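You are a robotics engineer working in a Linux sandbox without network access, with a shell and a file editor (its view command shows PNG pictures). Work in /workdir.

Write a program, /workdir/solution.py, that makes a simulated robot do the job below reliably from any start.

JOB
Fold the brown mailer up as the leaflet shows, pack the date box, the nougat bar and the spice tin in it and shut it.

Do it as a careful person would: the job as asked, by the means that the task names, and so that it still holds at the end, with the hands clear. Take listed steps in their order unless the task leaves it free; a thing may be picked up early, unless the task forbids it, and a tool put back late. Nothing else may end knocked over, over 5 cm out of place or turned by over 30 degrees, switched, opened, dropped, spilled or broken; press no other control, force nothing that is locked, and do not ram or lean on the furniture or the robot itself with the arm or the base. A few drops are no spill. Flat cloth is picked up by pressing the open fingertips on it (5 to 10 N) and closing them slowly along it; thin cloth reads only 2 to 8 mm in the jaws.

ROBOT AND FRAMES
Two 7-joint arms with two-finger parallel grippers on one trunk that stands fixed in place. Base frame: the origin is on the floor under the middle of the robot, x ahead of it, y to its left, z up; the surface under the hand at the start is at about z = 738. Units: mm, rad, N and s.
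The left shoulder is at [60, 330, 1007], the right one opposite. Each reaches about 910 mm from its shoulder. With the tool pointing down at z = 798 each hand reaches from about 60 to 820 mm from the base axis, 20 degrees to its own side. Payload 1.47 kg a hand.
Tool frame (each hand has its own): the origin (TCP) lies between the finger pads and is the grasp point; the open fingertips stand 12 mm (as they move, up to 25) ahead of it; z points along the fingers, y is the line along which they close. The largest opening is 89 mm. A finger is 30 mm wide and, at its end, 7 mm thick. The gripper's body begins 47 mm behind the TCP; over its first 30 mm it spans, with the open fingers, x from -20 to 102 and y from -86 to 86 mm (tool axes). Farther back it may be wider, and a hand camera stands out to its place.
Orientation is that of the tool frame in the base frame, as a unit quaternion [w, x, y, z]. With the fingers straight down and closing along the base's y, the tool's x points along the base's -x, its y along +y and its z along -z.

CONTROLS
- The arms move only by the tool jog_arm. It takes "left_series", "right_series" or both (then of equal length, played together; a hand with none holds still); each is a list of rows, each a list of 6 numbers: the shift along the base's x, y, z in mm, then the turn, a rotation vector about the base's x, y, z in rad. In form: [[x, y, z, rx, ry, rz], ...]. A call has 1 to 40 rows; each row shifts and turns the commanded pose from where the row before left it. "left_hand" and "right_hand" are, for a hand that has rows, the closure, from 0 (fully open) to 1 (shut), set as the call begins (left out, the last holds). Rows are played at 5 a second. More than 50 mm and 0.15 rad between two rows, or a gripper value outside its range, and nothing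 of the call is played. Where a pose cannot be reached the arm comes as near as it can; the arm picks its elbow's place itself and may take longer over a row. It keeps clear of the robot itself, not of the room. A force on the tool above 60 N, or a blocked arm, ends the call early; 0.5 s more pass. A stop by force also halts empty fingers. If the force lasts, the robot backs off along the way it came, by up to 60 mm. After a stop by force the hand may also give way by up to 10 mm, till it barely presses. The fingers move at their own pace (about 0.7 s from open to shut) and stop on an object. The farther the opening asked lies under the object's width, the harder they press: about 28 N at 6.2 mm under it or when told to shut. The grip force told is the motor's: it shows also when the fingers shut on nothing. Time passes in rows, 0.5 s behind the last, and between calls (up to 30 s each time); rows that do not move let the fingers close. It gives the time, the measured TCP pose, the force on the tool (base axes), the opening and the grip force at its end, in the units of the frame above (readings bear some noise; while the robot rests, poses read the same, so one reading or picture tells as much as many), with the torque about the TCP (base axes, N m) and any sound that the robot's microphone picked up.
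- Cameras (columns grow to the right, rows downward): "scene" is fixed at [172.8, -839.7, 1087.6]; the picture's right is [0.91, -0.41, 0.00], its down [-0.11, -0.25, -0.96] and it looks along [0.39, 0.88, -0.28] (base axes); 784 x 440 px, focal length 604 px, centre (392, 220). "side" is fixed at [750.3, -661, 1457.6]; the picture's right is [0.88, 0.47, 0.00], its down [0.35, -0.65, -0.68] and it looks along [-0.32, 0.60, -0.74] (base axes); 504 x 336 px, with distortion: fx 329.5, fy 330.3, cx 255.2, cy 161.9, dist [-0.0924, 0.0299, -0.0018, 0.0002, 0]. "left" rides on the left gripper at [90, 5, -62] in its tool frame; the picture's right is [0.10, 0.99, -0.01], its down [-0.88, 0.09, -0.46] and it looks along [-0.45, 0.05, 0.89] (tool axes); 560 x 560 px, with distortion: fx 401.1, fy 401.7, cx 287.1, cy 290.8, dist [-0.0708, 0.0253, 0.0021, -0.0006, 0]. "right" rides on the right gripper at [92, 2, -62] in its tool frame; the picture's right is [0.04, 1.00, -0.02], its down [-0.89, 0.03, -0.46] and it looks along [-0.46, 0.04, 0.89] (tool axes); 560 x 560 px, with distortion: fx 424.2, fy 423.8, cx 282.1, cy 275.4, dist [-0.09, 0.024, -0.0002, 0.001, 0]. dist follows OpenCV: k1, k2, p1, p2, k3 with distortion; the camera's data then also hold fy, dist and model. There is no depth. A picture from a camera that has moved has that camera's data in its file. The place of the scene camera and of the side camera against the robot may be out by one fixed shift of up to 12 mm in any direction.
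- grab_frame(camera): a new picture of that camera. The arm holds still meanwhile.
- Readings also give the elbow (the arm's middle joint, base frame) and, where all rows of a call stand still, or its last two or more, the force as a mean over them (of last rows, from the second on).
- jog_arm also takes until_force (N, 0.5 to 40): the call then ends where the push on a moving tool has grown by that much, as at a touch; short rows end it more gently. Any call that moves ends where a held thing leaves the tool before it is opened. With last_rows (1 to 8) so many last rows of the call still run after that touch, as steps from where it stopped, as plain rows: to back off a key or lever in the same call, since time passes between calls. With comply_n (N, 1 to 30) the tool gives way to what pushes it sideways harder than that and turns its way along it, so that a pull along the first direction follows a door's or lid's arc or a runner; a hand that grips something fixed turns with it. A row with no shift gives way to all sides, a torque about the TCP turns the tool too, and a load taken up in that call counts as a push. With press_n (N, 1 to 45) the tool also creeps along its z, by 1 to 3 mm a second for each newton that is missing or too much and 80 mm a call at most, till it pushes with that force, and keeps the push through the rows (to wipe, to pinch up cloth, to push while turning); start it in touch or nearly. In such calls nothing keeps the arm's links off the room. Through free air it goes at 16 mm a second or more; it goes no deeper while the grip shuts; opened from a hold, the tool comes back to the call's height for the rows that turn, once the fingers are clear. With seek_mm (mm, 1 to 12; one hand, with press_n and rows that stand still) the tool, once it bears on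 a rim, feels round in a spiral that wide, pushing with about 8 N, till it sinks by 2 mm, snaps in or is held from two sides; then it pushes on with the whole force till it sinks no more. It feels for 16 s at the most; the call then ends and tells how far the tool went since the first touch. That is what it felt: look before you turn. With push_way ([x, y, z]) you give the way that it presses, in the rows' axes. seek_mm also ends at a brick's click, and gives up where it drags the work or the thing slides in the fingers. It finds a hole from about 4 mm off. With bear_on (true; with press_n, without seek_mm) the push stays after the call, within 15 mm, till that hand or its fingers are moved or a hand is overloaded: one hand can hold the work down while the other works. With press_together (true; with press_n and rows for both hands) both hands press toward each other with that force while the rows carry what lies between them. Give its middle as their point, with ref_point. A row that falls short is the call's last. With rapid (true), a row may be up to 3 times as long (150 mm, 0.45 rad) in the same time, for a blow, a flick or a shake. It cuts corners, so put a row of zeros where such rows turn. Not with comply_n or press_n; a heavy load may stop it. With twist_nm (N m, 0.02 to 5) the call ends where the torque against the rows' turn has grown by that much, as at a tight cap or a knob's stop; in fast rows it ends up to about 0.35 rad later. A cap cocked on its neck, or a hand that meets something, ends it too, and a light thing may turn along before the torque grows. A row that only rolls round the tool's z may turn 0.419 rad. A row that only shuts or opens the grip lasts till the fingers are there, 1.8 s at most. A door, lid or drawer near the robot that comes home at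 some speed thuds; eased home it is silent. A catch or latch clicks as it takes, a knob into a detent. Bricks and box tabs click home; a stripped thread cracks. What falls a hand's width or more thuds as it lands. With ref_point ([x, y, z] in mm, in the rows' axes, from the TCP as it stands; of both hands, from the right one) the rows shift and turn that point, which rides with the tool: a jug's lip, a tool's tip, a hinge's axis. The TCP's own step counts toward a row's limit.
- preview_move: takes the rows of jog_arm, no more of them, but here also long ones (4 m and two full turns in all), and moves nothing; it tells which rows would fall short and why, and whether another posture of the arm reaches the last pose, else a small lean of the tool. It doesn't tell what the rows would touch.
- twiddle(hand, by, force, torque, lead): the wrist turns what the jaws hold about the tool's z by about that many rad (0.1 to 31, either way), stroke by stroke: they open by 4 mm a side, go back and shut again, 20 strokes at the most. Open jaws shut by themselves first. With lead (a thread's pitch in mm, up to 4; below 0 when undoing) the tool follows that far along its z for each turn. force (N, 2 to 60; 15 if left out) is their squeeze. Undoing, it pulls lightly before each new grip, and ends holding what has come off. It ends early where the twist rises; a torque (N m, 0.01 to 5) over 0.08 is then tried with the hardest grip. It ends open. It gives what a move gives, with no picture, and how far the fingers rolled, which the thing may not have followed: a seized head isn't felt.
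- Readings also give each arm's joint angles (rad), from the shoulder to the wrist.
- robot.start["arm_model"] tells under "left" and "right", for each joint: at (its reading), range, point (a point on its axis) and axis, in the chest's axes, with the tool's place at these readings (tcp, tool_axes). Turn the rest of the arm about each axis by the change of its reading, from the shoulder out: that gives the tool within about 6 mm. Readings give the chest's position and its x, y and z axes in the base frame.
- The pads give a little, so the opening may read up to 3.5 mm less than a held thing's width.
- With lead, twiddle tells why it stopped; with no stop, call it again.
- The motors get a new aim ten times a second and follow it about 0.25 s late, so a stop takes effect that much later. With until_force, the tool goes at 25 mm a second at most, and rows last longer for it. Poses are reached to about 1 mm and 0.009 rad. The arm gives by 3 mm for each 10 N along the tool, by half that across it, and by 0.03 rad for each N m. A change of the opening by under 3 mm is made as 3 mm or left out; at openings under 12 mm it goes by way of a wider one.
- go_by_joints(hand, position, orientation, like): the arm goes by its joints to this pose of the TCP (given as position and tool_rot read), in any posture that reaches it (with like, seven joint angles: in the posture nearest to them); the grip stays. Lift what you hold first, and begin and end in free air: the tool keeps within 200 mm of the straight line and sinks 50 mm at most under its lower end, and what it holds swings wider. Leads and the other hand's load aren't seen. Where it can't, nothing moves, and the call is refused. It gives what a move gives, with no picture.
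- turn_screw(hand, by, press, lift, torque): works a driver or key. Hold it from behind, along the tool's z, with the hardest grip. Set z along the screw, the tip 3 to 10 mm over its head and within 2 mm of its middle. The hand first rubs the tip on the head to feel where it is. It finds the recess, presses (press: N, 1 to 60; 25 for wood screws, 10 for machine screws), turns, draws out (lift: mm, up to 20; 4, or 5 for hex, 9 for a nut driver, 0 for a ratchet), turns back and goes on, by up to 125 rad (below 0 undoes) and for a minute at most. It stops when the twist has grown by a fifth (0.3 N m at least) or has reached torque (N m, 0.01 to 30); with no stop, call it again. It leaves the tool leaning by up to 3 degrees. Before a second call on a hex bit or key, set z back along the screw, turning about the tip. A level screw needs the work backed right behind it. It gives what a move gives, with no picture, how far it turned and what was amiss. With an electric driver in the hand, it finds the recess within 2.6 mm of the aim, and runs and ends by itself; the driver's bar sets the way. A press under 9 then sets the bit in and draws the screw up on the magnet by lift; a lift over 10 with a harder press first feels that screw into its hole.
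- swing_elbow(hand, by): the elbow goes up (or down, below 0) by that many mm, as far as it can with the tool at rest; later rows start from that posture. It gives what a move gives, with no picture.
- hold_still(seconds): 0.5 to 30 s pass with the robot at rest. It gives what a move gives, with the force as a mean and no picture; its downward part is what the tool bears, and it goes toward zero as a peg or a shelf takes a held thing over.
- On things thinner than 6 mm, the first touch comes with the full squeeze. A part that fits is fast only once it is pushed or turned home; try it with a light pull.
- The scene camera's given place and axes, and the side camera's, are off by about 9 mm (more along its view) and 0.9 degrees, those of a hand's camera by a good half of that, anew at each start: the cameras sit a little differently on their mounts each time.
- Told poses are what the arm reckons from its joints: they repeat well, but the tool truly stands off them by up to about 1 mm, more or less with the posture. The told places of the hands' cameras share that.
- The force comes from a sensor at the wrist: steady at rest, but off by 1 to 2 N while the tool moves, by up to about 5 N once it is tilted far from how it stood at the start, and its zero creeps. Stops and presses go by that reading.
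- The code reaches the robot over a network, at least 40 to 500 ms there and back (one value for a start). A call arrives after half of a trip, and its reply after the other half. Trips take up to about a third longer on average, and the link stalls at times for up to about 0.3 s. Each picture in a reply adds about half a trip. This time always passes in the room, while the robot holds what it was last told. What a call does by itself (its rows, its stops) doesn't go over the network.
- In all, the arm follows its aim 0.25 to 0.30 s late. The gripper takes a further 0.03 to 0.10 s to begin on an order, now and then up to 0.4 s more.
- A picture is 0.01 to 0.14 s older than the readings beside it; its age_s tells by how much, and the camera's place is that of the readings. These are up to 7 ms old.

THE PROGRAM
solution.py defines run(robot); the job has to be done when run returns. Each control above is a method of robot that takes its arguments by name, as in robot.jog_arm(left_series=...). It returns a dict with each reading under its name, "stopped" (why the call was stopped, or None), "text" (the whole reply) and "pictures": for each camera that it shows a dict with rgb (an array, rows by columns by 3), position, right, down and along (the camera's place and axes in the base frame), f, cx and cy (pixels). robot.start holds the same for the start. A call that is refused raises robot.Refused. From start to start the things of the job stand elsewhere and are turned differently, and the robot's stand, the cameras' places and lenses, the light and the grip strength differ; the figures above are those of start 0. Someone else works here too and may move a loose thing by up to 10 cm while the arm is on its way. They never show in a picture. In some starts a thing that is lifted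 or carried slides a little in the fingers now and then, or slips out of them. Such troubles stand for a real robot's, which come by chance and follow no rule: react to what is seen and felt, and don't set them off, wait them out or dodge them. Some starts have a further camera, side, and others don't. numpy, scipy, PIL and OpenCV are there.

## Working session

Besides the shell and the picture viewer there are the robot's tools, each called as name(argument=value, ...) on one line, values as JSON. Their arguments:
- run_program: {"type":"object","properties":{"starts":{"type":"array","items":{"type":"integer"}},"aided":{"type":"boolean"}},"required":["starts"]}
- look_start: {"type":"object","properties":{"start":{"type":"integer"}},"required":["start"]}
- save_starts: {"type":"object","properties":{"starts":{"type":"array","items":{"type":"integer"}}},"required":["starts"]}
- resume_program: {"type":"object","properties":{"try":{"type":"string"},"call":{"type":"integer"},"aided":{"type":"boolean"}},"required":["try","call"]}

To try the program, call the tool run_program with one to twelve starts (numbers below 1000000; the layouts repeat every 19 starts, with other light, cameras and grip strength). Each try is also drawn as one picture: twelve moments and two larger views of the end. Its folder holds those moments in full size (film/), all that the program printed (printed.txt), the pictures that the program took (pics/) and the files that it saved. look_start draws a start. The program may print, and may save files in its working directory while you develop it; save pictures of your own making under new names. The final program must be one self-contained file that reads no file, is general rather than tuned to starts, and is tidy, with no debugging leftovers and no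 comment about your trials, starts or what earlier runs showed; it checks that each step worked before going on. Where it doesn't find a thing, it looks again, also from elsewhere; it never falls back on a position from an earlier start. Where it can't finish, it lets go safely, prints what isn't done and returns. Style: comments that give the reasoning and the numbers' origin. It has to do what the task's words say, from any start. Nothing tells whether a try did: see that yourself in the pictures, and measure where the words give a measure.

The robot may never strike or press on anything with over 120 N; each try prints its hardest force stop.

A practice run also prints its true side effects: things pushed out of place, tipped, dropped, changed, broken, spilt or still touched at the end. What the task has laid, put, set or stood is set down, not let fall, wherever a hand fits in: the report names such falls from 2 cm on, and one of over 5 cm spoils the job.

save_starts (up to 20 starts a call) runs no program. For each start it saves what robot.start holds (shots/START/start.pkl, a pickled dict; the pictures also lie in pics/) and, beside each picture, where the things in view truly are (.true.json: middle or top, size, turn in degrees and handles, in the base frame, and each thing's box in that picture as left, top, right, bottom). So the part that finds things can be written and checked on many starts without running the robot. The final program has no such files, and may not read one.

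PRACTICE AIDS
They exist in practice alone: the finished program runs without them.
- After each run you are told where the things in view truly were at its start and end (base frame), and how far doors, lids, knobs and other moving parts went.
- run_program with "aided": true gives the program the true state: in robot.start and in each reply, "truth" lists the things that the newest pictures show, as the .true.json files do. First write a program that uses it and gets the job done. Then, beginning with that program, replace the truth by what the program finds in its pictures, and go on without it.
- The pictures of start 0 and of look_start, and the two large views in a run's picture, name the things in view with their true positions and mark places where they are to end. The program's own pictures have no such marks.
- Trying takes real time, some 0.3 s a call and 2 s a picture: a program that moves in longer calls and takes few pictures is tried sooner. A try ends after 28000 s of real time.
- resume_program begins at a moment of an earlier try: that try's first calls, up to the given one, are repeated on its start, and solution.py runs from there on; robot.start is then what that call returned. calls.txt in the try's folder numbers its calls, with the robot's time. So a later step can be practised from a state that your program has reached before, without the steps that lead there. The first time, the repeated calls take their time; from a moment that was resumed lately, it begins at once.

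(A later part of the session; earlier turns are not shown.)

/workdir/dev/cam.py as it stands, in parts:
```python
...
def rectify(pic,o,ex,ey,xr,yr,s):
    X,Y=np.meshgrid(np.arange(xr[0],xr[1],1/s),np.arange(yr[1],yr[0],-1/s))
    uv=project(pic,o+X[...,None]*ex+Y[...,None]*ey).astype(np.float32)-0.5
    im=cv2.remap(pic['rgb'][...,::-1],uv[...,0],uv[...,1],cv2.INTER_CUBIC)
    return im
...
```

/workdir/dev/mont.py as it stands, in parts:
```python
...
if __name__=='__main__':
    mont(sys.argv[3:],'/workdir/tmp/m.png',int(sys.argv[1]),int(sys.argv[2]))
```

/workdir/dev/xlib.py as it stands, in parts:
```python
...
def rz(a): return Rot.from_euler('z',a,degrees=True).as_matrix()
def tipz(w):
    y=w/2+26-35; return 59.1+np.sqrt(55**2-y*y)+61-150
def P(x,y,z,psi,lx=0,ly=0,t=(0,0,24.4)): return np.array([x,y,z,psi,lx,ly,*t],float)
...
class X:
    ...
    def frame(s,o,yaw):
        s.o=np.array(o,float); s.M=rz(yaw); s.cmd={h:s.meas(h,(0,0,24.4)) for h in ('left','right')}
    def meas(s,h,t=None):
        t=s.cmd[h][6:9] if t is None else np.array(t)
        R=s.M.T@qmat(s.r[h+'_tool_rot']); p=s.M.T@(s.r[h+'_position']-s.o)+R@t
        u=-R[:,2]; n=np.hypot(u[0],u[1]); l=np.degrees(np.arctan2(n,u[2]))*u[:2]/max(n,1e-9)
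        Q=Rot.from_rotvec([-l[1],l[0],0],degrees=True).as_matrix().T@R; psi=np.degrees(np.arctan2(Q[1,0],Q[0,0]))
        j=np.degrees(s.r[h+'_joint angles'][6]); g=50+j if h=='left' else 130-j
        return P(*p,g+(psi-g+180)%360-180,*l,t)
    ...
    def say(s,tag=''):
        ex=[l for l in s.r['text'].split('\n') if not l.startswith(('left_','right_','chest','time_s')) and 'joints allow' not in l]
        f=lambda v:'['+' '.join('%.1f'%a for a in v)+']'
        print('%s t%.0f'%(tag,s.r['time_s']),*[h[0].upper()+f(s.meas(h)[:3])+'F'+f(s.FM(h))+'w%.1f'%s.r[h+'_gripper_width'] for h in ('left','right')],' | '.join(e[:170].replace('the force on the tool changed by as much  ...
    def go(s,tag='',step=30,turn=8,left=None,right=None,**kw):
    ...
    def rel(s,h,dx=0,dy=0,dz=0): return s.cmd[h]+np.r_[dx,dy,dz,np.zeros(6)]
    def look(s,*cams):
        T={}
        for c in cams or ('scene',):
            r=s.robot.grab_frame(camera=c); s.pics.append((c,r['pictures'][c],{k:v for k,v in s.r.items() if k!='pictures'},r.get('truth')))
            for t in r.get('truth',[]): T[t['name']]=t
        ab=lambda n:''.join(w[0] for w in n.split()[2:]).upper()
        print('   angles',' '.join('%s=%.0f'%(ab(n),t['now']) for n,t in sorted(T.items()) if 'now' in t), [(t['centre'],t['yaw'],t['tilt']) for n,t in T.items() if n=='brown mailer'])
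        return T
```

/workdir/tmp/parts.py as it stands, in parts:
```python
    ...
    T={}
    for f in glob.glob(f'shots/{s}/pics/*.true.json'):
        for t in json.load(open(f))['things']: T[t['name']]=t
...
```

```bash
/workdir/dev/lg
```

```text
15:59
runs/010_start18
mv t58 L[-43.6 -102.7 28.1]F[0.7 0.4 -0.6]w0.0 R[29.0 40.8 3.8]F[-0.6 0.2 -0.4]w60.0 stopped in row 3 (right hand): the held thing left the tool; the commanded pose is now the measured one
press t60 L[-43.8 -102.9 28.2]F[0.7 0.3 -0.9]w0.0 R[28.2 43.6 1.9]F[0.3 -2.7 17.6]w62.0 
arc90 t62 L[-34.6 -59.7 49.8]F[1.5 -2.8 -1.2]w0.0 R[28.0 44.9 1.9]F[-0.7 -0.2 16.3]w62.0 
arc105 t63 L[-34.5 -46.0 49.5]F[0.6 -3.3 1.2]w0.0 R[27.9 45.9 1.9]F[0.3 -0.5 18.2]w62.0 
arc120 t64 L[-33.7 -34.6 45.6]F[1.4 -2.6 2.4]w0.0 R[27.9 45.9 1.9]F[0.3 -0.7 18.5]w62.0 
   angles BW=-0 FW=110 LBE=0 LFE=0 LOW=0 LWT=-0 L=0 RBE=0 RFE=0 ROW=0 RWT=-0 [([449.0, -30.0, 750.0], -86.0, 0)]
arc40 t68 L[-35.2 -93.5 31.6]F[0.7 0.5 -0.4]w0.0 R[27.9 46.0 1.8]F[0.0 0.0 17.6]w62.0 
   angles BW=-0 FW=56 LBE=0 LFE=0 LOW=0 L=0 RBE=0 RFE=0 RLW=0 ROW=0 RWT=-0 [([449.0, -30.0, 750.0], -86.0, 0)]
arc120 t71 L[-34.2 -33.8 44.9]F[1.2 -2.0 2.3]w0.0 R[27.8 45.9 1.9]F[0.4 -0.4 18.2]w62.0 
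   angles BW=-0 FW=111 LBE=0 LFE=0 LOW=0 LWT=-0 L=0 RBE=0 RFE=0 ROW=0 RWT=-0 [([449.0, -30.0, 750.0], -86.0, 0)]
arc135 t72 L[-35.9 -24.7 36.3]F[0.9 -3.1 0.2]w0.0 R[27.7 46.4 1.9]F[-0.0 0.6 18.0]w61.6 
arc150 t74 L[-34.9 -19.3 26.6]F[0.7 -6.2 2.7]w0.0 R[28.2 48.1 1.9]F[-0.4 3.2 15.8]w61.6 
   angles BW=0 FW=140 LBE=0 LFE=-11 LOW=0 LWT=-0 L=0 RBE=0 RFE=-11 ROW=0 RWT=-0 [([454.0, -29.0, 750.0], -87.0, 0)]
arc165 t75 L[-33.8 -13.0 22.7]F[-4.0 -9.6 15.6]w0.0 R[29.4 49.3 2.0]F[-0.2 5.5 16.1]w60.8 
   angles BW=0 FW=147 LBE=0 LFE=-28 LOW=0 LWT=0 L=0 RBE=0 RFE=-28 ROW=0 RWT=-0 [([456.0, -30.0, 750.0], -88.0, 0)]
arc175 t76 L[-32.9 -11.1 22.3]F[-7.8 -14.0 31.8]w0.0 R[30.5 50.9 2.3]F[0.9 8.2 16.4]w60.0 
arc180 t78 L[-32.2 -10.2 21.8]F[-11.3 -16.3 39.4]w0.0 R[30.6 51.5 2.1]F[1.3 9.3 17.8]w60.0 
   angles BW=0 FW=149 LBE=0 LFE=-37 LOW=0 LWT=0 L=0 RBE=0 RFE=-37 ROW=0 RWT=-0 [([458.0, -31.0, 750.0], -88.0, 0)]
arc150 t79 L[-35.5 -15.4 27.2]F[1.1 -0.7 1.2]w0.0 R[29.9 50.2 1.5]F[1.0 3.7 19.2]w62.4 
   angles BW=-0 FW=140 LBE=0 LFE=-17 LOW=0 LWT=0 L=0 RBE=0 RFE=-17 ROW=0 RWT=-0 [([457.0, -31.0, 750.0], -88.0, 0)]
arc120 t81 L[-35.0 -34.0 43.7]F[0.4 -0.5 -0.2]w0.0 R[29.8 49.7 1.4]F[0.7 3.6 18.8]w62.4 
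   angles BW=-0 FW=100 LBE=0 LFE=-16 LOW=0 LWT=0 L=0 RBE=0 RFE=-16 ROW=0 RWT=-0 [([457.0, -31.0, 750.0], -88.0, 0)]
arc100 t83 L[-35.0 -49.2 49.3]F[0.7 0.8 -0.5]w0.0 R[29.8 49.4 1.2]F[1.2 3.0 17.8]w62.4 
arc60 t85 L[-35.3 -81.4 42.4]F[1.0 0.5 -0.3]w0.0 R[29.7 49.3 1.2]F[1.3 2.8 17.8]w62.4 
   angles BW=-0 FW=85 LBE=0 LFE=-16 LOW=0 L=0 RBE=0 RFE=-16 RLW=0 ROW=0 RWT=-0 [([456.0, -31.0, 750.0], -88.0, 0)]
again t89 L[-32.5 -6.8 14.9]F[-5.3 -4.5 22.7]w0.0 R[31.6 53.1 1.2]F[2.5 9.5 15.4]w61.6 
 t100 L[-32.6 -6.7 14.3]F[-5.0 -4.2 21.2]w0.0 R[31.5 53.3 0.7]F[2.3 9.7 16.7]w62.0 
back t104 L[-34.8 -81.7 41.8]F[1.0 0.4 -0.4]w0.0 R[29.2 49.9 0.5]F[1.3 3.8 18.8]w63.2 
   angles BW=-0 FW=133 LBE=0 LFE=-41 LOW=0 L=0 RBE=0 RFE=-41 RLW=0 ROW=0 RWT=-0 [([455.0, -30.0, 750.0], -89.0, 0)]
   angles BW=-0 FW=133 LBE=0 LFE=-41 LOW=0 L=0 RBE=0 RFE=-41 RLW=0 ROW=0 RWT=-0 [([455.0, -30.0, 750.0], -89.0, 0)]
```

```bash
cd /workdir; cat > tmp/e.py <<'E'
def run(robot):
    x=X(robot,[449,-30,748.6],-86)
    def A(a,r=48):
        t=np.radians(a); return P(-35,-56.5-r*np.cos(t)-1.5*np.sin(t),1.5+r*np.sin(t)-1.5*np.cos(t),90,0,-45,t=(15,0,24.4))
    def arc(a,b): x.go('arc%d'%b,left=[A(c) for c in np.linspace(a,b,2+abs(a-b)//15)[1:]],step=25)
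    arc(110,110); x.look()
    x.r=robot.hold_still(seconds=2); x.say()
    x.r=robot.hold_still(seconds=20); x.say()
    arc(110,45); x.look()
    for i in range(3): arc(45,110); arc(110,45)
    x.look()
    arc(45,128); x.look(); arc(128,50); x.look()
    arc(50,137); x.look(); arc(137,50); x.look()
E
cat dev/xlib.py tmp/e.py > solution.py
```

```text
(no output)
```

resume_program(try="010_start18", call=40, aided=true)

```text
start 18: the program ran to its end; ended at 111 s after 21 calls; force stops 0; side effects: parcel is still touched; parcel back is still touched; picture: runs/011_start18/film.png
truly, at the start (base frame, mm): brown mailer middle [476.0, -28.0, 750.0], turned -84.0 degrees; date box middle [698.0, 354.0, 758.0], turned -34.0 degrees; brown mailer inside top [480.0, -28.0, 752.0], turned -84.0 degrees; nougat bar middle [491.0, -304.0, 757.0], turned -77.0 degrees; spice tin middle [816.0, -224.0, 757.0], turned -133.0 degrees; brown mailer left inner wall middle [456.0, 155.0, 750.0], turned to 0.0 degrees (shut 90.0, open 0.0); brown mailer left wall top middle [460.0, 123.0, 750.0], turned to 0.0 degrees (shut 90.0, open 0.0); brown mailer left outer wall middle [463.0, 91.0, 750.0], turned to -0.0 degrees (shut 90.0, open 0.0); brown mailer left front ear middle [380.0, 74.0, 750.0], turned to -0.0 degrees (shut 90.0, open 0.0); brown mailer right front ear middle [405.0, -149.0, 750.0], turned to -0.0 degrees (shut 90.0, open 0.0); brown mailer right inner wall middle [497.0, -211.0, 750.0], turned to 0.0 degrees (shut 90.0, open 0.0); brown mailer right wall top middle [493.0, -179.0, 750.0], turned to 0.0 degrees (shut 90.0, open 0.0); brown mailer right outer wall middle [490.0, -147.0, 750.0], turned to -0.0 degrees (shut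 90.0, open 0.0); brown mailer left back ear middle [548.0, 93.0, 750.0], turned to 0.0 degrees (shut 90.0, open 0.0); brown mailer front wall middle [392.0, -37.0, 750.0], turned to 0.0 degrees (shut 90.0, open 0.0); brown mailer right back ear middle [573.0, -130.0, 750.0], turned to 0.0 degrees (shut 90.0, open 0.0)
truly, at the end (base frame, mm): brown mailer middle [450.0, -30.0, 750.0], turned -86.0 degrees; date box middle [698.0, 354.0, 758.0], turned -34.0 degrees; brown mailer inside top [454.0, -30.0, 752.0], turned -86.0 degrees; nougat bar middle [491.0, -304.0, 757.0], turned -77.0 degrees; spice tin middle [816.0, -224.0, 757.0], turned -133.0 degrees; brown mailer back wall middle [536.0, -24.0, 750.0], turned to -0.0 degrees (shut 90.0, open 0.0); brown mailer front wall middle [386.0, -34.0, 778.0], turned to 73.4 degrees (shut 90.0, open 0.0); brown mailer left front ear middle [378.0, 78.0, 776.0], turned to -1.3 degrees (shut 90.0, open 0.0); brown mailer right back ear middle [541.0, -137.0, 750.0], turned to 0.0 degrees (shut 90.0, open 0.0); brown mailer right outer wall middle [458.0, -150.0, 750.0], turned to 0.0 degrees (shut 90.0, open 0.0); brown mailer right wall top middle [460.0, -182.0, 750.0], turned to -0.0 degrees (shut 90.0, open 0.0); brown mailer right front ear middle [392.0, -146.0, 776.0], turned to -1.3 degrees (shut 90.0, open 0.0); brown mailer lid middle [619.0, -19.0, 750.0], turned to 0.0 degrees (shut 90.0, open 0.0); brown mailer left back ear middle [527.0, 88.0, 750.0], turned to 0.0 degrees (shut 90.0, open 0.0); brown mailer left outer wall middle [443.0, 90.0, 750.0], turned to 0.0 degrees (shut 90.0, open 0.0); brown mailer right lid wing middle [627.0, -120.0, 750.0], turned to 0.0 degrees (shut 90.0, open 0.0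)
truly, parts that move: brown mailer left inner wall turns from 90 (shut) to 0 (open) degrees: 0 at the start, 0 to 0 on the way, 0 at the end; brown mailer left wall top turns from 90 (shut) to 0 (open) degrees: 0 at the start, 0 to 0 on the way, -0 at the end; brown mailer left outer wall turns from 90 (shut) to 0 (open) degrees: -0 at the start, -0 to -0 on the way, 0 at the end; brown mailer left front ear turns from 90 (shut) to 0 (open) degrees: -0 at the start, -2 to -0 on the way, -1.3 at the end; brown mailer right front ear turns from 90 (shut) to 0 (open) degrees: -0 at the start, -2 to -0 on the way, -1.3 at the end; brown mailer right inner wall turns from 90 (shut) to 0 (open) degrees: 0 at the start, 0 to 0 on the way, -0 at the end; brown mailer right wall top turns from 90 (shut) to 0 (open) degrees: 0 at the start, 0 to 0 on the way, -0 at the end; brown mailer right outer wall turns from 90 (shut) to 0 (open) degrees: -0 at the start, -0 to -0 on the way, 0 at the end
```

```bash
/workdir/dev/lg; sed -n 34,42p /workdir/runs/010_start18/calls.txt | tr '\n' ';'
```

```text
16:02
runs/011_start18
arc110 t65 L[-34.9 -41.7 46.1]F[2.0 -2.6 0.6]w0.0 R[13.2 39.0 7.6]F[0.1 -0.1 18.1]w62.0 
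   angles BW=-0 FW=110 LBE=0 LFE=0 LOW=0 LWT=-0 L=0 RBE=0 RFE=0 ROW=0 RWT=-0 [([449.0, -30.0, 750.0], -86.0, 0)]
 t68 L[-34.9 -41.5 46.1]F[1.9 -2.6 0.8]w0.0 R[13.2 39.0 7.6]F[-0.1 0.0 17.8]w62.0 
 t89 L[-35.0 -41.4 46.1]F[1.8 -2.2 0.5]w0.0 R[13.2 39.0 7.7]F[-0.0 -0.1 17.8]w62.0 
arc45 t91 L[-35.9 -90.3 32.6]F[0.6 0.6 -0.4]w0.0 R[13.2 39.0 7.6]F[-0.1 0.1 17.7]w62.0 
   angles BW=-0 FW=65 LBE=0 LFE=0 LOW=0 L=0 RBE=0 RFE=0 RLW=0 ROW=0 RWT=-0 [([449.0, -30.0, 750.0], -86.0, 0)]
arc110 t93 L[-35.7 -41.7 45.0]F[1.2 -3.0 -1.2]w0.0 R[13.2 39.0 7.6]F[0.0 0.0 18.0]w62.0 
arc45 t95 L[-36.4 -90.5 32.5]F[0.5 0.5 -0.1]w0.0 R[13.1 39.0 7.6]F[-0.2 0.1 17.6]w62.0 
arc110 t96 L[-35.6 -41.5 44.7]F[1.1 -3.0 -0.5]w0.0 R[13.1 39.0 7.6]F[-0.0 -0.1 17.9]w62.0 
arc45 t98 L[-36.2 -90.3 32.6]F[0.7 0.5 -0.6]w0.0 R[13.1 39.0 7.6]F[-0.3 0.2 17.5]w62.0 
arc110 t100 L[-35.8 -41.7 45.3]F[1.0 -3.2 -0.9]w0.0 R[13.1 39.0 7.7]F[-0.1 -0.1 17.9]w62.0 
arc45 t102 L[-35.9 -90.7 32.7]F[0.7 0.6 -0.1]w0.0 R[13.1 39.0 7.7]F[-0.2 0.1 17.7]w62.0 
   angles BW=-0 FW=65 LBE=0 LFE=0 LOW=0 L=0 RBE=0 RFE=0 RLW=0 ROW=0 RWT=-0 [([449.0, -30.0, 750.0], -86.0, 0)]
arc128 t104 L[-35.7 -28.4 38.4]F[0.8 -3.3 0.1]w0.0 R[13.1 39.1 7.7]F[-0.3 0.2 17.8]w61.6 
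   angles BW=-0 FW=128 LBE=0 LFE=0 LOW=0 LWT=-0 L=0 RBE=0 RFE=0 ROW=0 RWT=-0 [([449.0, -30.0, 750.0], -86.0, 0)]
arc50 t106 L[-36.5 -87.5 35.6]F[0.9 0.2 -0.2]w0.0 R[13.1 39.1 7.7]F[-0.4 0.5 17.4]w62.0 
   angles BW=-0 FW=69 LBE=0 LFE=0 LOW=0 L=0 RBE=0 RFE=0 RLW=0 ROW=0 RWT=-0 [([449.0, -30.0, 750.0], -86.0, 0)]
arc137 t108 L[-35.3 -23.3 34.8]F[0.1 -5.0 3.6]w0.0 R[13.4 39.8 7.7]F[-0.2 1.3 16.9]w61.6 
   angles BW=0 FW=135 LBE=0 LFE=-2 LOW=0 LWT=-0 L=0 RBE=0 RFE=-2 ROW=0 RWT=-0 [([450.0, -30.0, 750.0], -86.0, 0)]
arc50 t111 L[-36.1 -87.6 35.3]F[0.5 0.5 0.1]w0.0 R[13.4 39.8 7.7]F[-0.2 1.0 17.2]w62.0 
   angles BW=-0 FW=73 LBE=0 LFE=-1 LOW=0 L=0 RBE=0 RFE=-1 RLW=0 ROW=0 RWT=-0 [([450.0, -30.0, 750.0], -86.0, 0)]
34 55.8 s jog_arm;35 57.1 s jog_arm;36 58.3 s jog_arm;37 59.9 s jog_arm;38 62.1 s jog_arm;39 63.2 s jog_arm;40 64.4 s jog_arm;41 64.6 s grab_frame;42 67.6 s jog_arm;
```

```bash
cd /workdir
cat > tmp/a.py <<'E'
import sys; sys.path.insert(0,'dev')
from cam import *; import pickle,json,glob
out=[]
for s in range(19):
    d=pickle.load(open(f'shots/{s}/start.pkl','rb')); T={}
    for f in glob.glob(f'shots/{s}/pics/*.true.json'):
        for t in json.load(open(f))['things']: T[t['name']]=t
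    z=T['brown mailer']['foot_top_z'][0]
    xr=(-700,700); yr=(50,1050); sc=.34
    im=None
    for c in ('scene','side','left','right'):
        p=d['pictures'][c]; a=rectify(p,np.array([0,0,z]),np.array([0,-1,0]),np.array([1,0,0]),xr,yr,sc)
        im=a if im is None else np.where(a.any(2,keepdims=True)&((c in('left','right'))|~im.any(2,keepdims=True)),a,im)
    for x in range(100,1100,100): cv2.line(im,(0,int((1050-x)*sc)),(12 if x!=300 else 480,int((1050-x)*sc)),(0,0,255),1)
    cv2.line(im,(238,0),(238,340),(0,0,255),1); cv2.putText(im,str(s),(15,20),0,.7,(0,255,255),2)
    out.append(im)
out.append(out[0]*0)
cv2.imwrite('tmp/m.png',np.vstack([np.hstack(out[i*4:i*4+4]) for i in range(5)]))
E
python3 tmp/a.py
```

```text
(no output)
```

View /workdir/tmp/m.png

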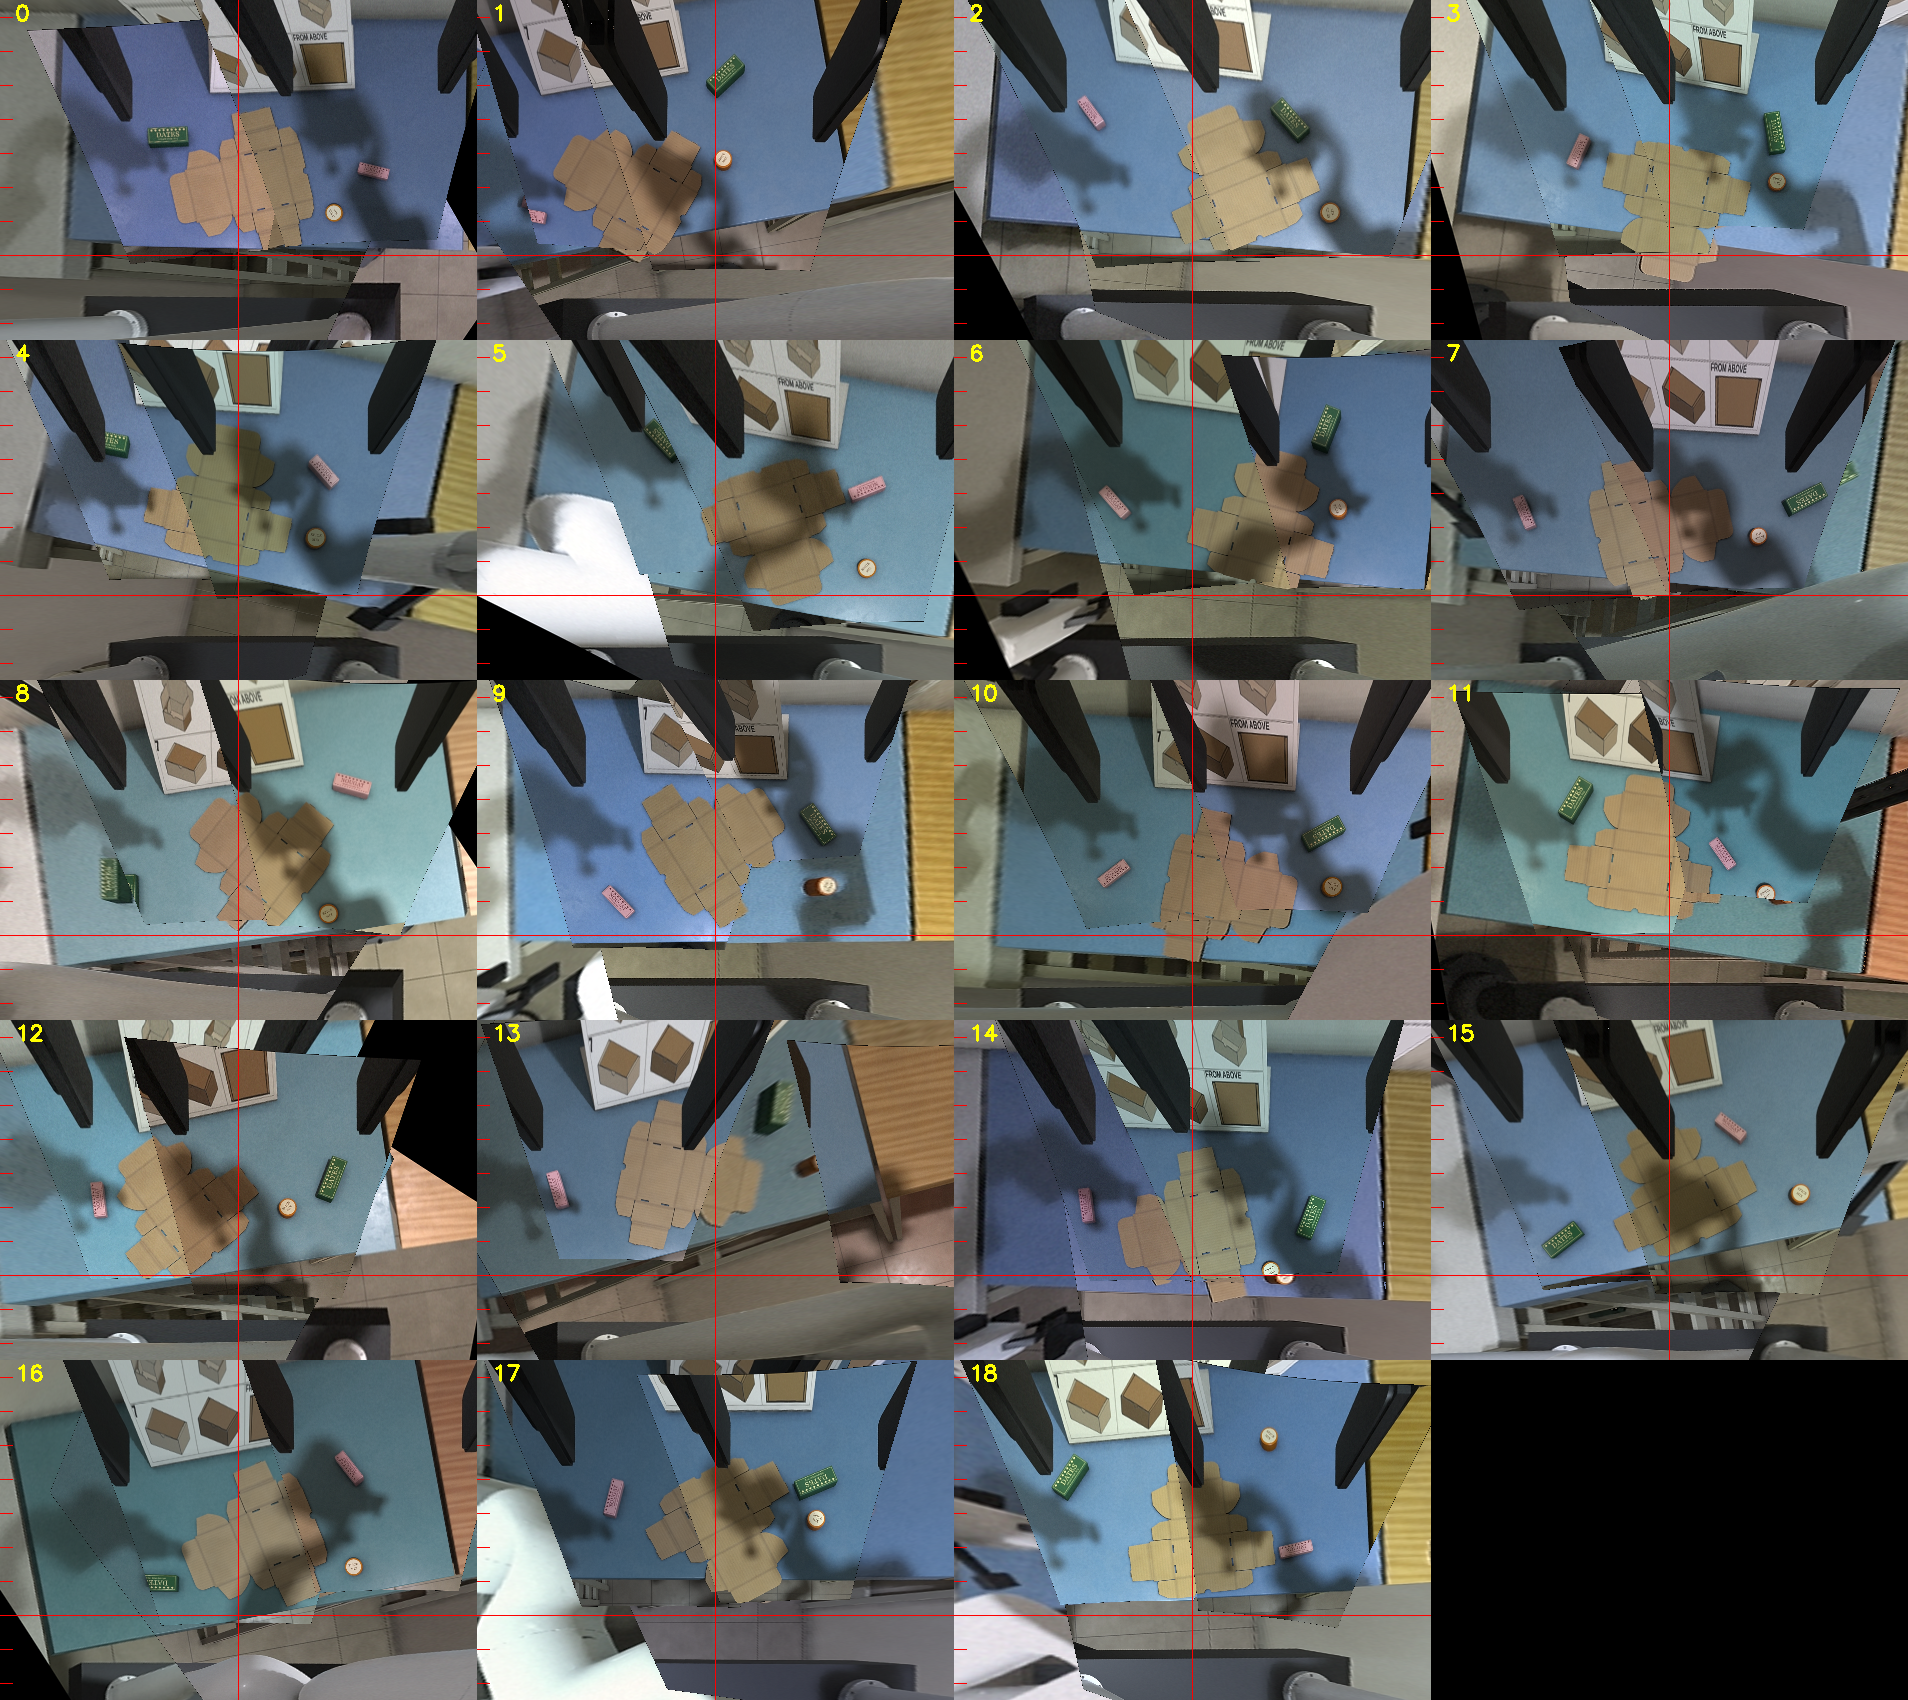

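```bash
cd /workdir
cat > tmp/e.py <<'E'
def run(robot):
    x=X(robot,[475.8,-28,748.6],-83.6)
    R=lambda a,b,c:P(a,b,c,0,20,0,t=(15,0,tipz(80)))
    L=lambda a,b,c:P(a,b,c,-90,0,0,t=(0,-6.5,24.4))
    x.go('mv',left=L(-240,0,30),right=R(-40,0,8),right_hand=1-80/88.7)
    x.go('dn',left=L(-240,0,2))
    x.go('fr',left=[x.cmd['left']]*3,press_n=6)
    x.go('fr',left=x.rel('left',dy=15),step=5)
    x.go('fr',left=x.rel('left',dy=-15),step=5)
    x.r=robot.hold_still(seconds=2); x.say()
    x.go('fr',left=x.rel('left',dz=6),step=5); x.cmd['left']=x.meas('left')
    x.go('press',right=[x.cmd['right']]*5,press_n=22,bear_on=True,push_way=[0,0,-1])
    x.go('dn',left=L(-219,0,0.7))
    x.go('edge',left=L(-205,0,.7),step=1,until_force=2)
    x.go('push',left=x.rel('left',dx=2))
    x.go('push',left=x.rel('left',dx=2))
    x.go('rise',left=x.rel('left',dx=.2,dz=6))
    x.go('rise',left=x.rel('left',dx=1,dz=10))
    x.go('rise',left=x.rel('left',dx=3,dz=15)); x.look()
    x.go('rise',left=x.rel('left',dx=6,dz=15)); x.look()
    x.go('back',left=x.rel('left',dx=-20)); x.look()
E
cat dev/xlib.py tmp/e.py > solution.py
```

```text
(no output)
```

resume_program(try="005_start18", call=2, aided=true)

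```text
start 18: the program ran to its end; ended at 34 s after 20 calls; force stops 0; side effects: parcel is still touched; picture: runs/012_start18/film.png
truly, at the start (base frame, mm): brown mailer middle [476.0, -28.0, 750.0], turned -84.0 degrees; date box middle [698.0, 354.0, 758.0], turned -34.0 degrees; brown mailer inside top [480.0, -28.0, 752.0], turned -84.0 degrees; nougat bar middle [491.0, -304.0, 757.0], turned -77.0 degrees; spice tin middle [816.0, -224.0, 757.0], turned -133.0 degrees; brown mailer left inner wall middle [456.0, 155.0, 750.0], turned to 0.0 degrees (shut 90.0, open 0.0); brown mailer left wall top middle [460.0, 123.0, 750.0], turned to 0.0 degrees (shut 90.0, open 0.0); brown mailer left outer wall middle [463.0, 91.0, 750.0], turned to -0.0 degrees (shut 90.0, open 0.0); brown mailer left front ear middle [380.0, 74.0, 750.0], turned to -0.0 degrees (shut 90.0, open 0.0); brown mailer right front ear middle [405.0, -149.0, 750.0], turned to -0.0 degrees (shut 90.0, open 0.0); brown mailer right inner wall middle [497.0, -211.0, 750.0], turned to 0.0 degrees (shut 90.0, open 0.0); brown mailer right wall top middle [493.0, -179.0, 750.0], turned to 0.0 degrees (shut 90.0, open 0.0); brown mailer right outer wall middle [490.0, -147.0, 750.0], turned to -0.0 degrees (shut 90.0, open 0.0); brown mailer left back ear middle [548.0, 93.0, 750.0], turned to 0.0 degrees (shut 90.0, open 0.0); brown mailer front wall middle [392.0, -37.0, 750.0], turned to 0.0 degrees (shut 90.0, open 0.0); brown mailer right back ear middle [573.0, -130.0, 750.0], turned to 0.0 degrees (shut 90.0, open 0.0)
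truly, at the end (base frame, mm): brown mailer middle [479.0, -27.0, 750.0], turned -84.0 degrees; date box middle [698.0, 354.0, 758.0], turned -34.0 degrees; brown mailer inside top [483.0, -26.0, 752.0], turned -84.0 degrees; nougat bar middle [491.0, -304.0, 757.0], turned -77.0 degrees; spice tin middle [816.0, -224.0, 757.0], turned -133.0 degrees; brown mailer left outer wall middle [466.0, 93.0, 750.0], turned to 0.7 degrees (shut 90.0, open 0.0); brown mailer left inner wall middle [459.0, 156.0, 751.0], turned to -0.4 degrees (shut 90.0, open 0.0); brown mailer front wall middle [395.0, -36.0, 750.0], turned to 0.0 degrees (shut 90.0, open 0.0); brown mailer left wall top middle [463.0, 125.0, 751.0], turned to -0.3 degrees (shut 90.0, open 0.0); brown mailer back wall middle [565.0, -17.0, 750.0], turned to -0.0 degrees (shut 90.0, open 0.0); brown mailer left front ear middle [383.0, 76.0, 750.0], turned to 0.0 degrees (shut 90.0, open 0.0); brown mailer left back ear middle [551.0, 94.0, 750.0], turned to 0.0 degrees (shut 90.0, open 0.0); brown mailer right outer wall middle [493.0, -146.0, 750.0], turned to 0.0 degrees (shut 90.0, open 0.0); brown mailer lid middle [648.0, -8.0, 750.0], turned to 0.0 degrees (shut 90.0, open 0.0); brown mailer left lid wing middle [638.0, 92.0, 750.0], turned to 0.0 degrees (shut 90.0, open 0.0); brown mailer right front ear middle [408.0, -148.0, 750.0], turned to 0.0 degrees (shut 90.0, open 0.0)
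truly, parts that move: brown mailer left inner wall turns from 90 (shut) to 0 (open) degrees: 0 at the start, -0.4 to 9.7 on the way, -0.4 at the end; brown mailer left wall top turns from 90 (shut) to 0 (open) degrees: 0 at the start, -0.3 to 10.5 on the way, -0.3 at the end; brown mailer left outer wall turns from 90 (shut) to 0 (open) degrees: -0 at the start, -0 to 12.4 on the way, 0.7 at the end; brown mailer left front ear turns from 90 (shut) to 0 (open) degrees: -0 at the start, -0 to -0 on the way, 0 at the end; brown mailer right front ear turns from 90 (shut) to 0 (open) degrees: -0 at the start, -0 to -0 on the way, 0 at the end; brown mailer right inner wall turns from 90 (shut) to 0 (open) degrees: 0 at the start, 0 to 0 on the way, 0 at the end; brown mailer right wall top turns from 90 (shut) to 0 (open) degrees: 0 at the start, 0 to 0 on the way, 0 at the end; brown mailer right outer wall turns from 90 (shut) to 0 (open) degrees: -0 at the start, -0 to -0 on the way, 0 at the end
```

```bash
/workdir/dev/lg
```

```text
16:09
runs/012_start18
mv t12 L[-239.5 0.5 30.0]F[-0.0 -0.1 0.8]w0.0 R[-39.6 0.6 8.1]F[0.2 -0.1 0.0]w80.0 
dn t13 L[-240.2 0.4 1.4]F[0.2 -0.0 0.3]w0.0 R[-39.7 -0.1 8.8]F[0.3 -0.0 0.0]w80.0 
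fr t15 L[-240.0 0.4 -0.2]F[-2.1 -4.6 11.6]w0.0 R[-39.6 -0.3 8.9]F[0.2 0.2 0.0]w80.0 
fr t16 L[-239.3 13.9 -0.0]F[-1.0 -7.3 12.1]w0.0 R[-39.6 -0.4 8.9]F[0.2 0.2 0.0]w80.0 
fr t18 L[-238.8 4.9 0.1]F[-0.8 4.1 7.3]w0.0 R[-39.6 -0.2 8.7]F[0.2 0.1 0.0]w80.0 
 t20 L[-238.8 4.7 0.1]F[-0.4 4.1 7.0]w0.0 R[-39.6 -0.2 8.7]F[0.3 0.2 0.0]w80.0 
fr t21 L[-239.9 -0.0 2.0]F[0.3 -0.2 0.3]w0.0 R[-39.6 -0.2 8.7]F[0.2 -0.0 0.0]w80.0 
press t23 L[-239.9 -0.0 2.3]F[0.4 -0.4 0.2]w0.0 R[-41.8 2.9 0.9]F[1.1 -3.9 20.4]w83.6 
dn t24 L[-218.4 0.1 1.1]F[-0.0 -0.2 0.2]w0.0 R[-41.9 2.9 0.6]F[1.1 -4.2 21.6]w84.4 
edge t26 L[-212.3 0.1 1.6]F[-0.5 1.1 1.2]w0.0 R[-41.9 2.9 0.6]F[1.1 -4.3 21.9]w84.4 stopped in row 9 (left hand): touch
push t28 L[-212.1 -0.1 1.5]F[-3.0 0.5 0.7]w0.0 R[-41.9 2.9 0.6]F[1.1 -4.4 22.0]w84.4 
push t28 L[-212.0 0.1 1.5]F[-4.6 0.5 1.7]w0.0 R[-41.9 2.9 0.6]F[1.2 -4.3 21.9]w84.4 
rise t30 L[-211.5 0.0 6.5]F[-4.8 0.9 0.1]w0.0 R[-41.8 3.0 0.6]F[1.4 -4.1 21.7]w84.4 
rise t30 L[-210.3 0.3 16.2]F[-3.8 0.8 0.2]w0.0 R[-41.6 3.2 0.6]F[1.6 -3.8 21.8]w84.4 
rise t31 L[-206.6 0.3 32.1]F[-3.7 1.7 0.6]w0.0 R[-41.6 3.2 0.6]F[1.6 -4.1 21.9]w84.4 
   angles BW=0 FW=0 LBE=0 LFE=0 LIW=7 LLW=0 LOW=8 LWT=7 L=-0 RFE=0 ROW=0 [([479.0, -27.0, 750.0], -84.0, 0)]
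rise t33 L[-200.1 0.2 46.8]F[-3.1 2.1 0.7]w0.0 R[-41.6 3.1 0.6]F[1.5 -4.1 21.6]w84.4 
   angles BW=0 FW=0 LBE=0 LFE=0 LIW=10 LLW=0 LOW=12 LWT=10 L=-0 RFE=0 ROW=0 [([479.0, -27.0, 750.0], -84.0, 0)]
back t34 L[-218.3 -0.2 46.9]F[0.2 -0.2 0.1]w0.0 R[-41.6 3.1 0.6]F[1.6 -3.9 21.6]w84.4 
   angles BW=-0 FW=0 LBE=0 LFE=0 LIW=-0 LLW=0 LOW=1 LWT=-0 L=0 RFE=0 ROW=0 [([479.0, -27.0, 750.0], -84.0, 0)]
```

```bash
cd /workdir
python3 - <<'E'
s=open('dev/xlib.py').read()
s=s.replace("g=50+j if h=='left' else 130-j","g=(320+j if h=='left' else 40-j)-s.yaw").replace("s.M=rz(yaw);","s.M=rz(yaw); s.yaw=yaw;")
s=s.replace("""                break
        s.say""","""                if 'held thing left' in s.r['text']: s.say(tag); return s.go(tag,step,turn,**{h:paths[h][-1] for h in paths},**kw)
                break
        s.say""")
open('dev/xlib.py','w').write(s)
E
cat > tmp/e.py <<'E'
def run(robot):
    x=X(robot,[509,-17,737],79)
    L=lambda a,b,c:P(a,b,c,360,30,0,t=(15,0,tipz(80)))
    R=lambda a,b,c:P(a,b,c,-180,0,0,t=(0,6.5,24.4))
    x.go('turn',left=P(180,0,150,360),right=P(-180,-60,150,-180),left_hand=1-80/88.7,right_hand=1)
    x.go('mv',left=L(10,0,8),right=R(-35,-124,8))
    x.go('touch',right=R(-35,-124,-5),step=1,until_force=2); z=x.meas('right')[2]+.8
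    x.go('press',left=[x.cmd['left']]*5,press_n=30,bear_on=True,push_way=[0,0,-1])
    x.go('up',right=R(-35,-122,z))
    x.go('edge',right=R(-35,-105,z),step=1,until_force=2); y=x.meas('right')[1]
    x.go('push',right=x.rel('right',dy=5))
    x.go('push',right=x.rel('right',dy=3))
    def A(a):
        t=np.radians(a); pre=np.interp(a,[15,45,90],[8,6,3]); dn=np.interp(a,[45,70,100,130],[0,5,6,10]); r=58.5-dn
        return R(-35,y+58.5-58.5*np.cos(t)+pre if a<90 else y+58.5-r*np.cos(t)+pre-1.5,z+r*np.sin(t))
    cur=0
    for a in (7,15,30,45,65,90,110,126):
        x.go('arc%d'%a,right=[A(b) for b in np.linspace(cur,a,4)[1:]]); cur=a
        if a in (30,90,126): x.look()
    x.go('back',right=[A(110),A(90),A(70)+[0,-12,0,0,0,0,0,0,0],R(-60,-120,120)]); x.look()
    R=lambda a,b,c:P(a,b,c,-180,0,0,t=(0,-6.5,24.4))
    x.go('mv',right=[R(-150,0,150),R(-35,290,60),R(-35,290,-8)])
    x.go('edge',right=R(-35,265,-8),step=1.5,until_force=2); y=x.meas('right')[1]
    def A(a):
        t=np.radians(a); pre=np.interp(a,[0,15,45],[3,4,3]); r=y-56.5-pre
        return R(-35,56.5+r*np.cos(t),-6+r*np.sin(t))
    cur=0
    for a in (0,5,15,30,45,60):
        x.go('arc%d'%a,right=[A(b) for b in np.linspace(cur,a,4)[1:]]); cur=a
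        if a in (15,30,60): x.look()
    x.go('back',right=[A(45),A(30),R(-35,310,90)]); x.look()
    # finger profile on the table edge
    x.go('mv',right=[R(-300,250,90),R(-300,270,-2)])
    for d in (2,5,8,11,15,25,35,45,52,60):
        x.go('o',right=R(-300,x.cmd['right'][1]+(14 if d>2 else 0),-d)); x.go('prof%d'%d,right=x.rel('right',dy=-80),step=3,until_force=3)
E
cat dev/xlib.py tmp/e.py > solution.py
```

```text
(no output)
```

run_program(starts=[3], aided=true)

```text
start 3: the program crashed; ended at 64 s after 35 calls; force stops 0; side effects: parcel is still touched; picture: runs/013_start3/film.png
truly, at the start (base frame, mm): brown mailer middle [509.0, -17.0, 738.0], turned 79.0 degrees; date box middle [660.0, -304.0, 746.0], turned -171.0 degrees; brown mailer inside top [505.0, -17.0, 740.0], turned 79.0 degrees; nougat bar middle [598.0, 266.0, 745.0], turned 155.0 degrees; spice tin middle [515.0, -311.0, 746.0], turned -100.0 degrees; brown mailer right back ear middle [449.0, 109.0, 738.0], turned to 0.0 degrees (shut 90.0, open 0.0); brown mailer left inner wall middle [473.0, -198.0, 738.0], turned to 0.0 degrees (shut 90.0, open 0.0); brown mailer right outer wall middle [533.0, 100.0, 738.0], turned to -0.0 degrees (shut 90.0, open 0.0); brown mailer left wall top middle [479.0, -167.0, 738.0], turned to 0.0 degrees (shut 90.0, open 0.0); brown mailer right lid wing middle [362.0, 115.0, 738.0], turned to 0.0 degrees (shut 90.0, open 0.0); brown mailer right wall top middle [539.0, 132.0, 738.0], turned to 0.0 degrees (shut 90.0, open 0.0); brown mailer back wall middle [425.0, 0.0, 738.0], turned to -0.0 degrees (shut 90.0, open 0.0); brown mailer right inner wall middle [545.0, 163.0, 738.0], turned to 0.0 degrees (shut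 90.0, open 0.0); brown mailer left outer wall middle [485.0, -135.0, 738.0], turned to -0.0 degrees (shut 90.0, open 0.0); brown mailer lid middle [343.0, 16.0, 738.0], turned to -0.0 degrees (shut 90.0, open 0.0); brown mailer left back ear middle [404.0, -111.0, 738.0], turned to 0.0 degrees (shut 90.0, open 0.0)
truly, at the end (base frame, mm): brown mailer middle [510.0, -18.0, 738.0], turned 79.0 degrees; date box middle [660.0, -304.0, 746.0], turned -171.0 degrees; brown mailer inside top [506.0, -17.0, 740.0], turned 79.0 degrees; nougat bar middle [598.0, 266.0, 745.0], turned 155.0 degrees; spice tin middle [515.0, -311.0, 746.0], turned -100.0 degrees; brown mailer front wall middle [593.0, -34.0, 739.0], turned to 0.0 degrees (shut 90.0, open 0.0); brown mailer back wall middle [426.0, -1.0, 739.0], turned to 0.2 degrees (shut 90.0, open 0.0); brown mailer right outer wall middle [533.0, 100.0, 739.0], turned to 0.0 degrees (shut 90.0, open 0.0); brown mailer left outer wall middle [486.0, -135.0, 739.0], turned to 0.0 degrees (shut 90.0, open 0.0); brown mailer right front ear middle [614.0, 76.0, 739.0], turned to 0.0 degrees (shut 90.0, open 0.0); brown mailer right back ear middle [449.0, 109.0, 739.0], turned to -0.0 degrees (shut 90.0, open 0.0); brown mailer left front ear middle [570.0, -144.0, 739.0], turned to 0.0 degrees (shut 90.0, open 0.0); brown mailer left back ear middle [405.0, -111.0, 739.0], turned to -0.0 degrees (shut 90.0, open 0.0); brown mailer right wall top middle [540.0, 132.0, 739.0], turned to -0.0 degrees (shut 90.0, open 0.0); brown mailer left wall top middle [480.0, -167.0, 739.0], turned to -0.0 degrees (shut 90.0, open 0.0); brown mailer lid middle [344.0, 16.0, 739.0], turned to -0.3 degrees (shut 90.0, open 0.0)
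truly, parts that move: brown mailer right back ear turns from 90 (shut) to 0 (open) degrees: 0 at the start, 0 to 0 on the way, -0 at the end; brown mailer left inner wall turns from 90 (shut) to 0 (open) degrees: 0 at the start, 0 to 0 on the way, -0 at the end; brown mailer right outer wall turns from 90 (shut) to 0 (open) degrees: -0 at the start, -0 to -0 on the way, 0 at the end; brown mailer left wall top turns from 90 (shut) to 0 (open) degrees: 0 at the start, 0 to 0 on the way, -0 at the end; brown mailer right lid wing turns from 90 (shut) to 0 (open) degrees: 0 at the start, 0 to 0 on the way, 0 at the end; brown mailer right wall top turns from 90 (shut) to 0 (open) degrees: 0 at the start, 0 to 0 on the way, -0 at the end; brown mailer back wall turns from 90 (shut) to 0 (open) degrees: -0 at the start, -0 to 8.5 on the way, 0.2 at the end; brown mailer right inner wall turns from 90 (shut) to 0 (open) degrees: 0 at the start, 0 to 0 on the way, 0 at the end
Traceback (most recent call last):
  File "solution.py", line 92, in run
    x.go('mv',right=[R(-300,250,90),R(-300,270,-2)])
    ~~~~^^^^^^^^^^^^^^^^^^^^^^^^^^^^^^^^^^^^^^^^^^^^
  File "solution.py", line 46, in go
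    if 'out of reach' in s.r['text']: s.say(tag); raise SystemError('reach')
                                                  ^^^^^^^^^^^^^^^^^^^^^^^^^^
SystemError: reach
```

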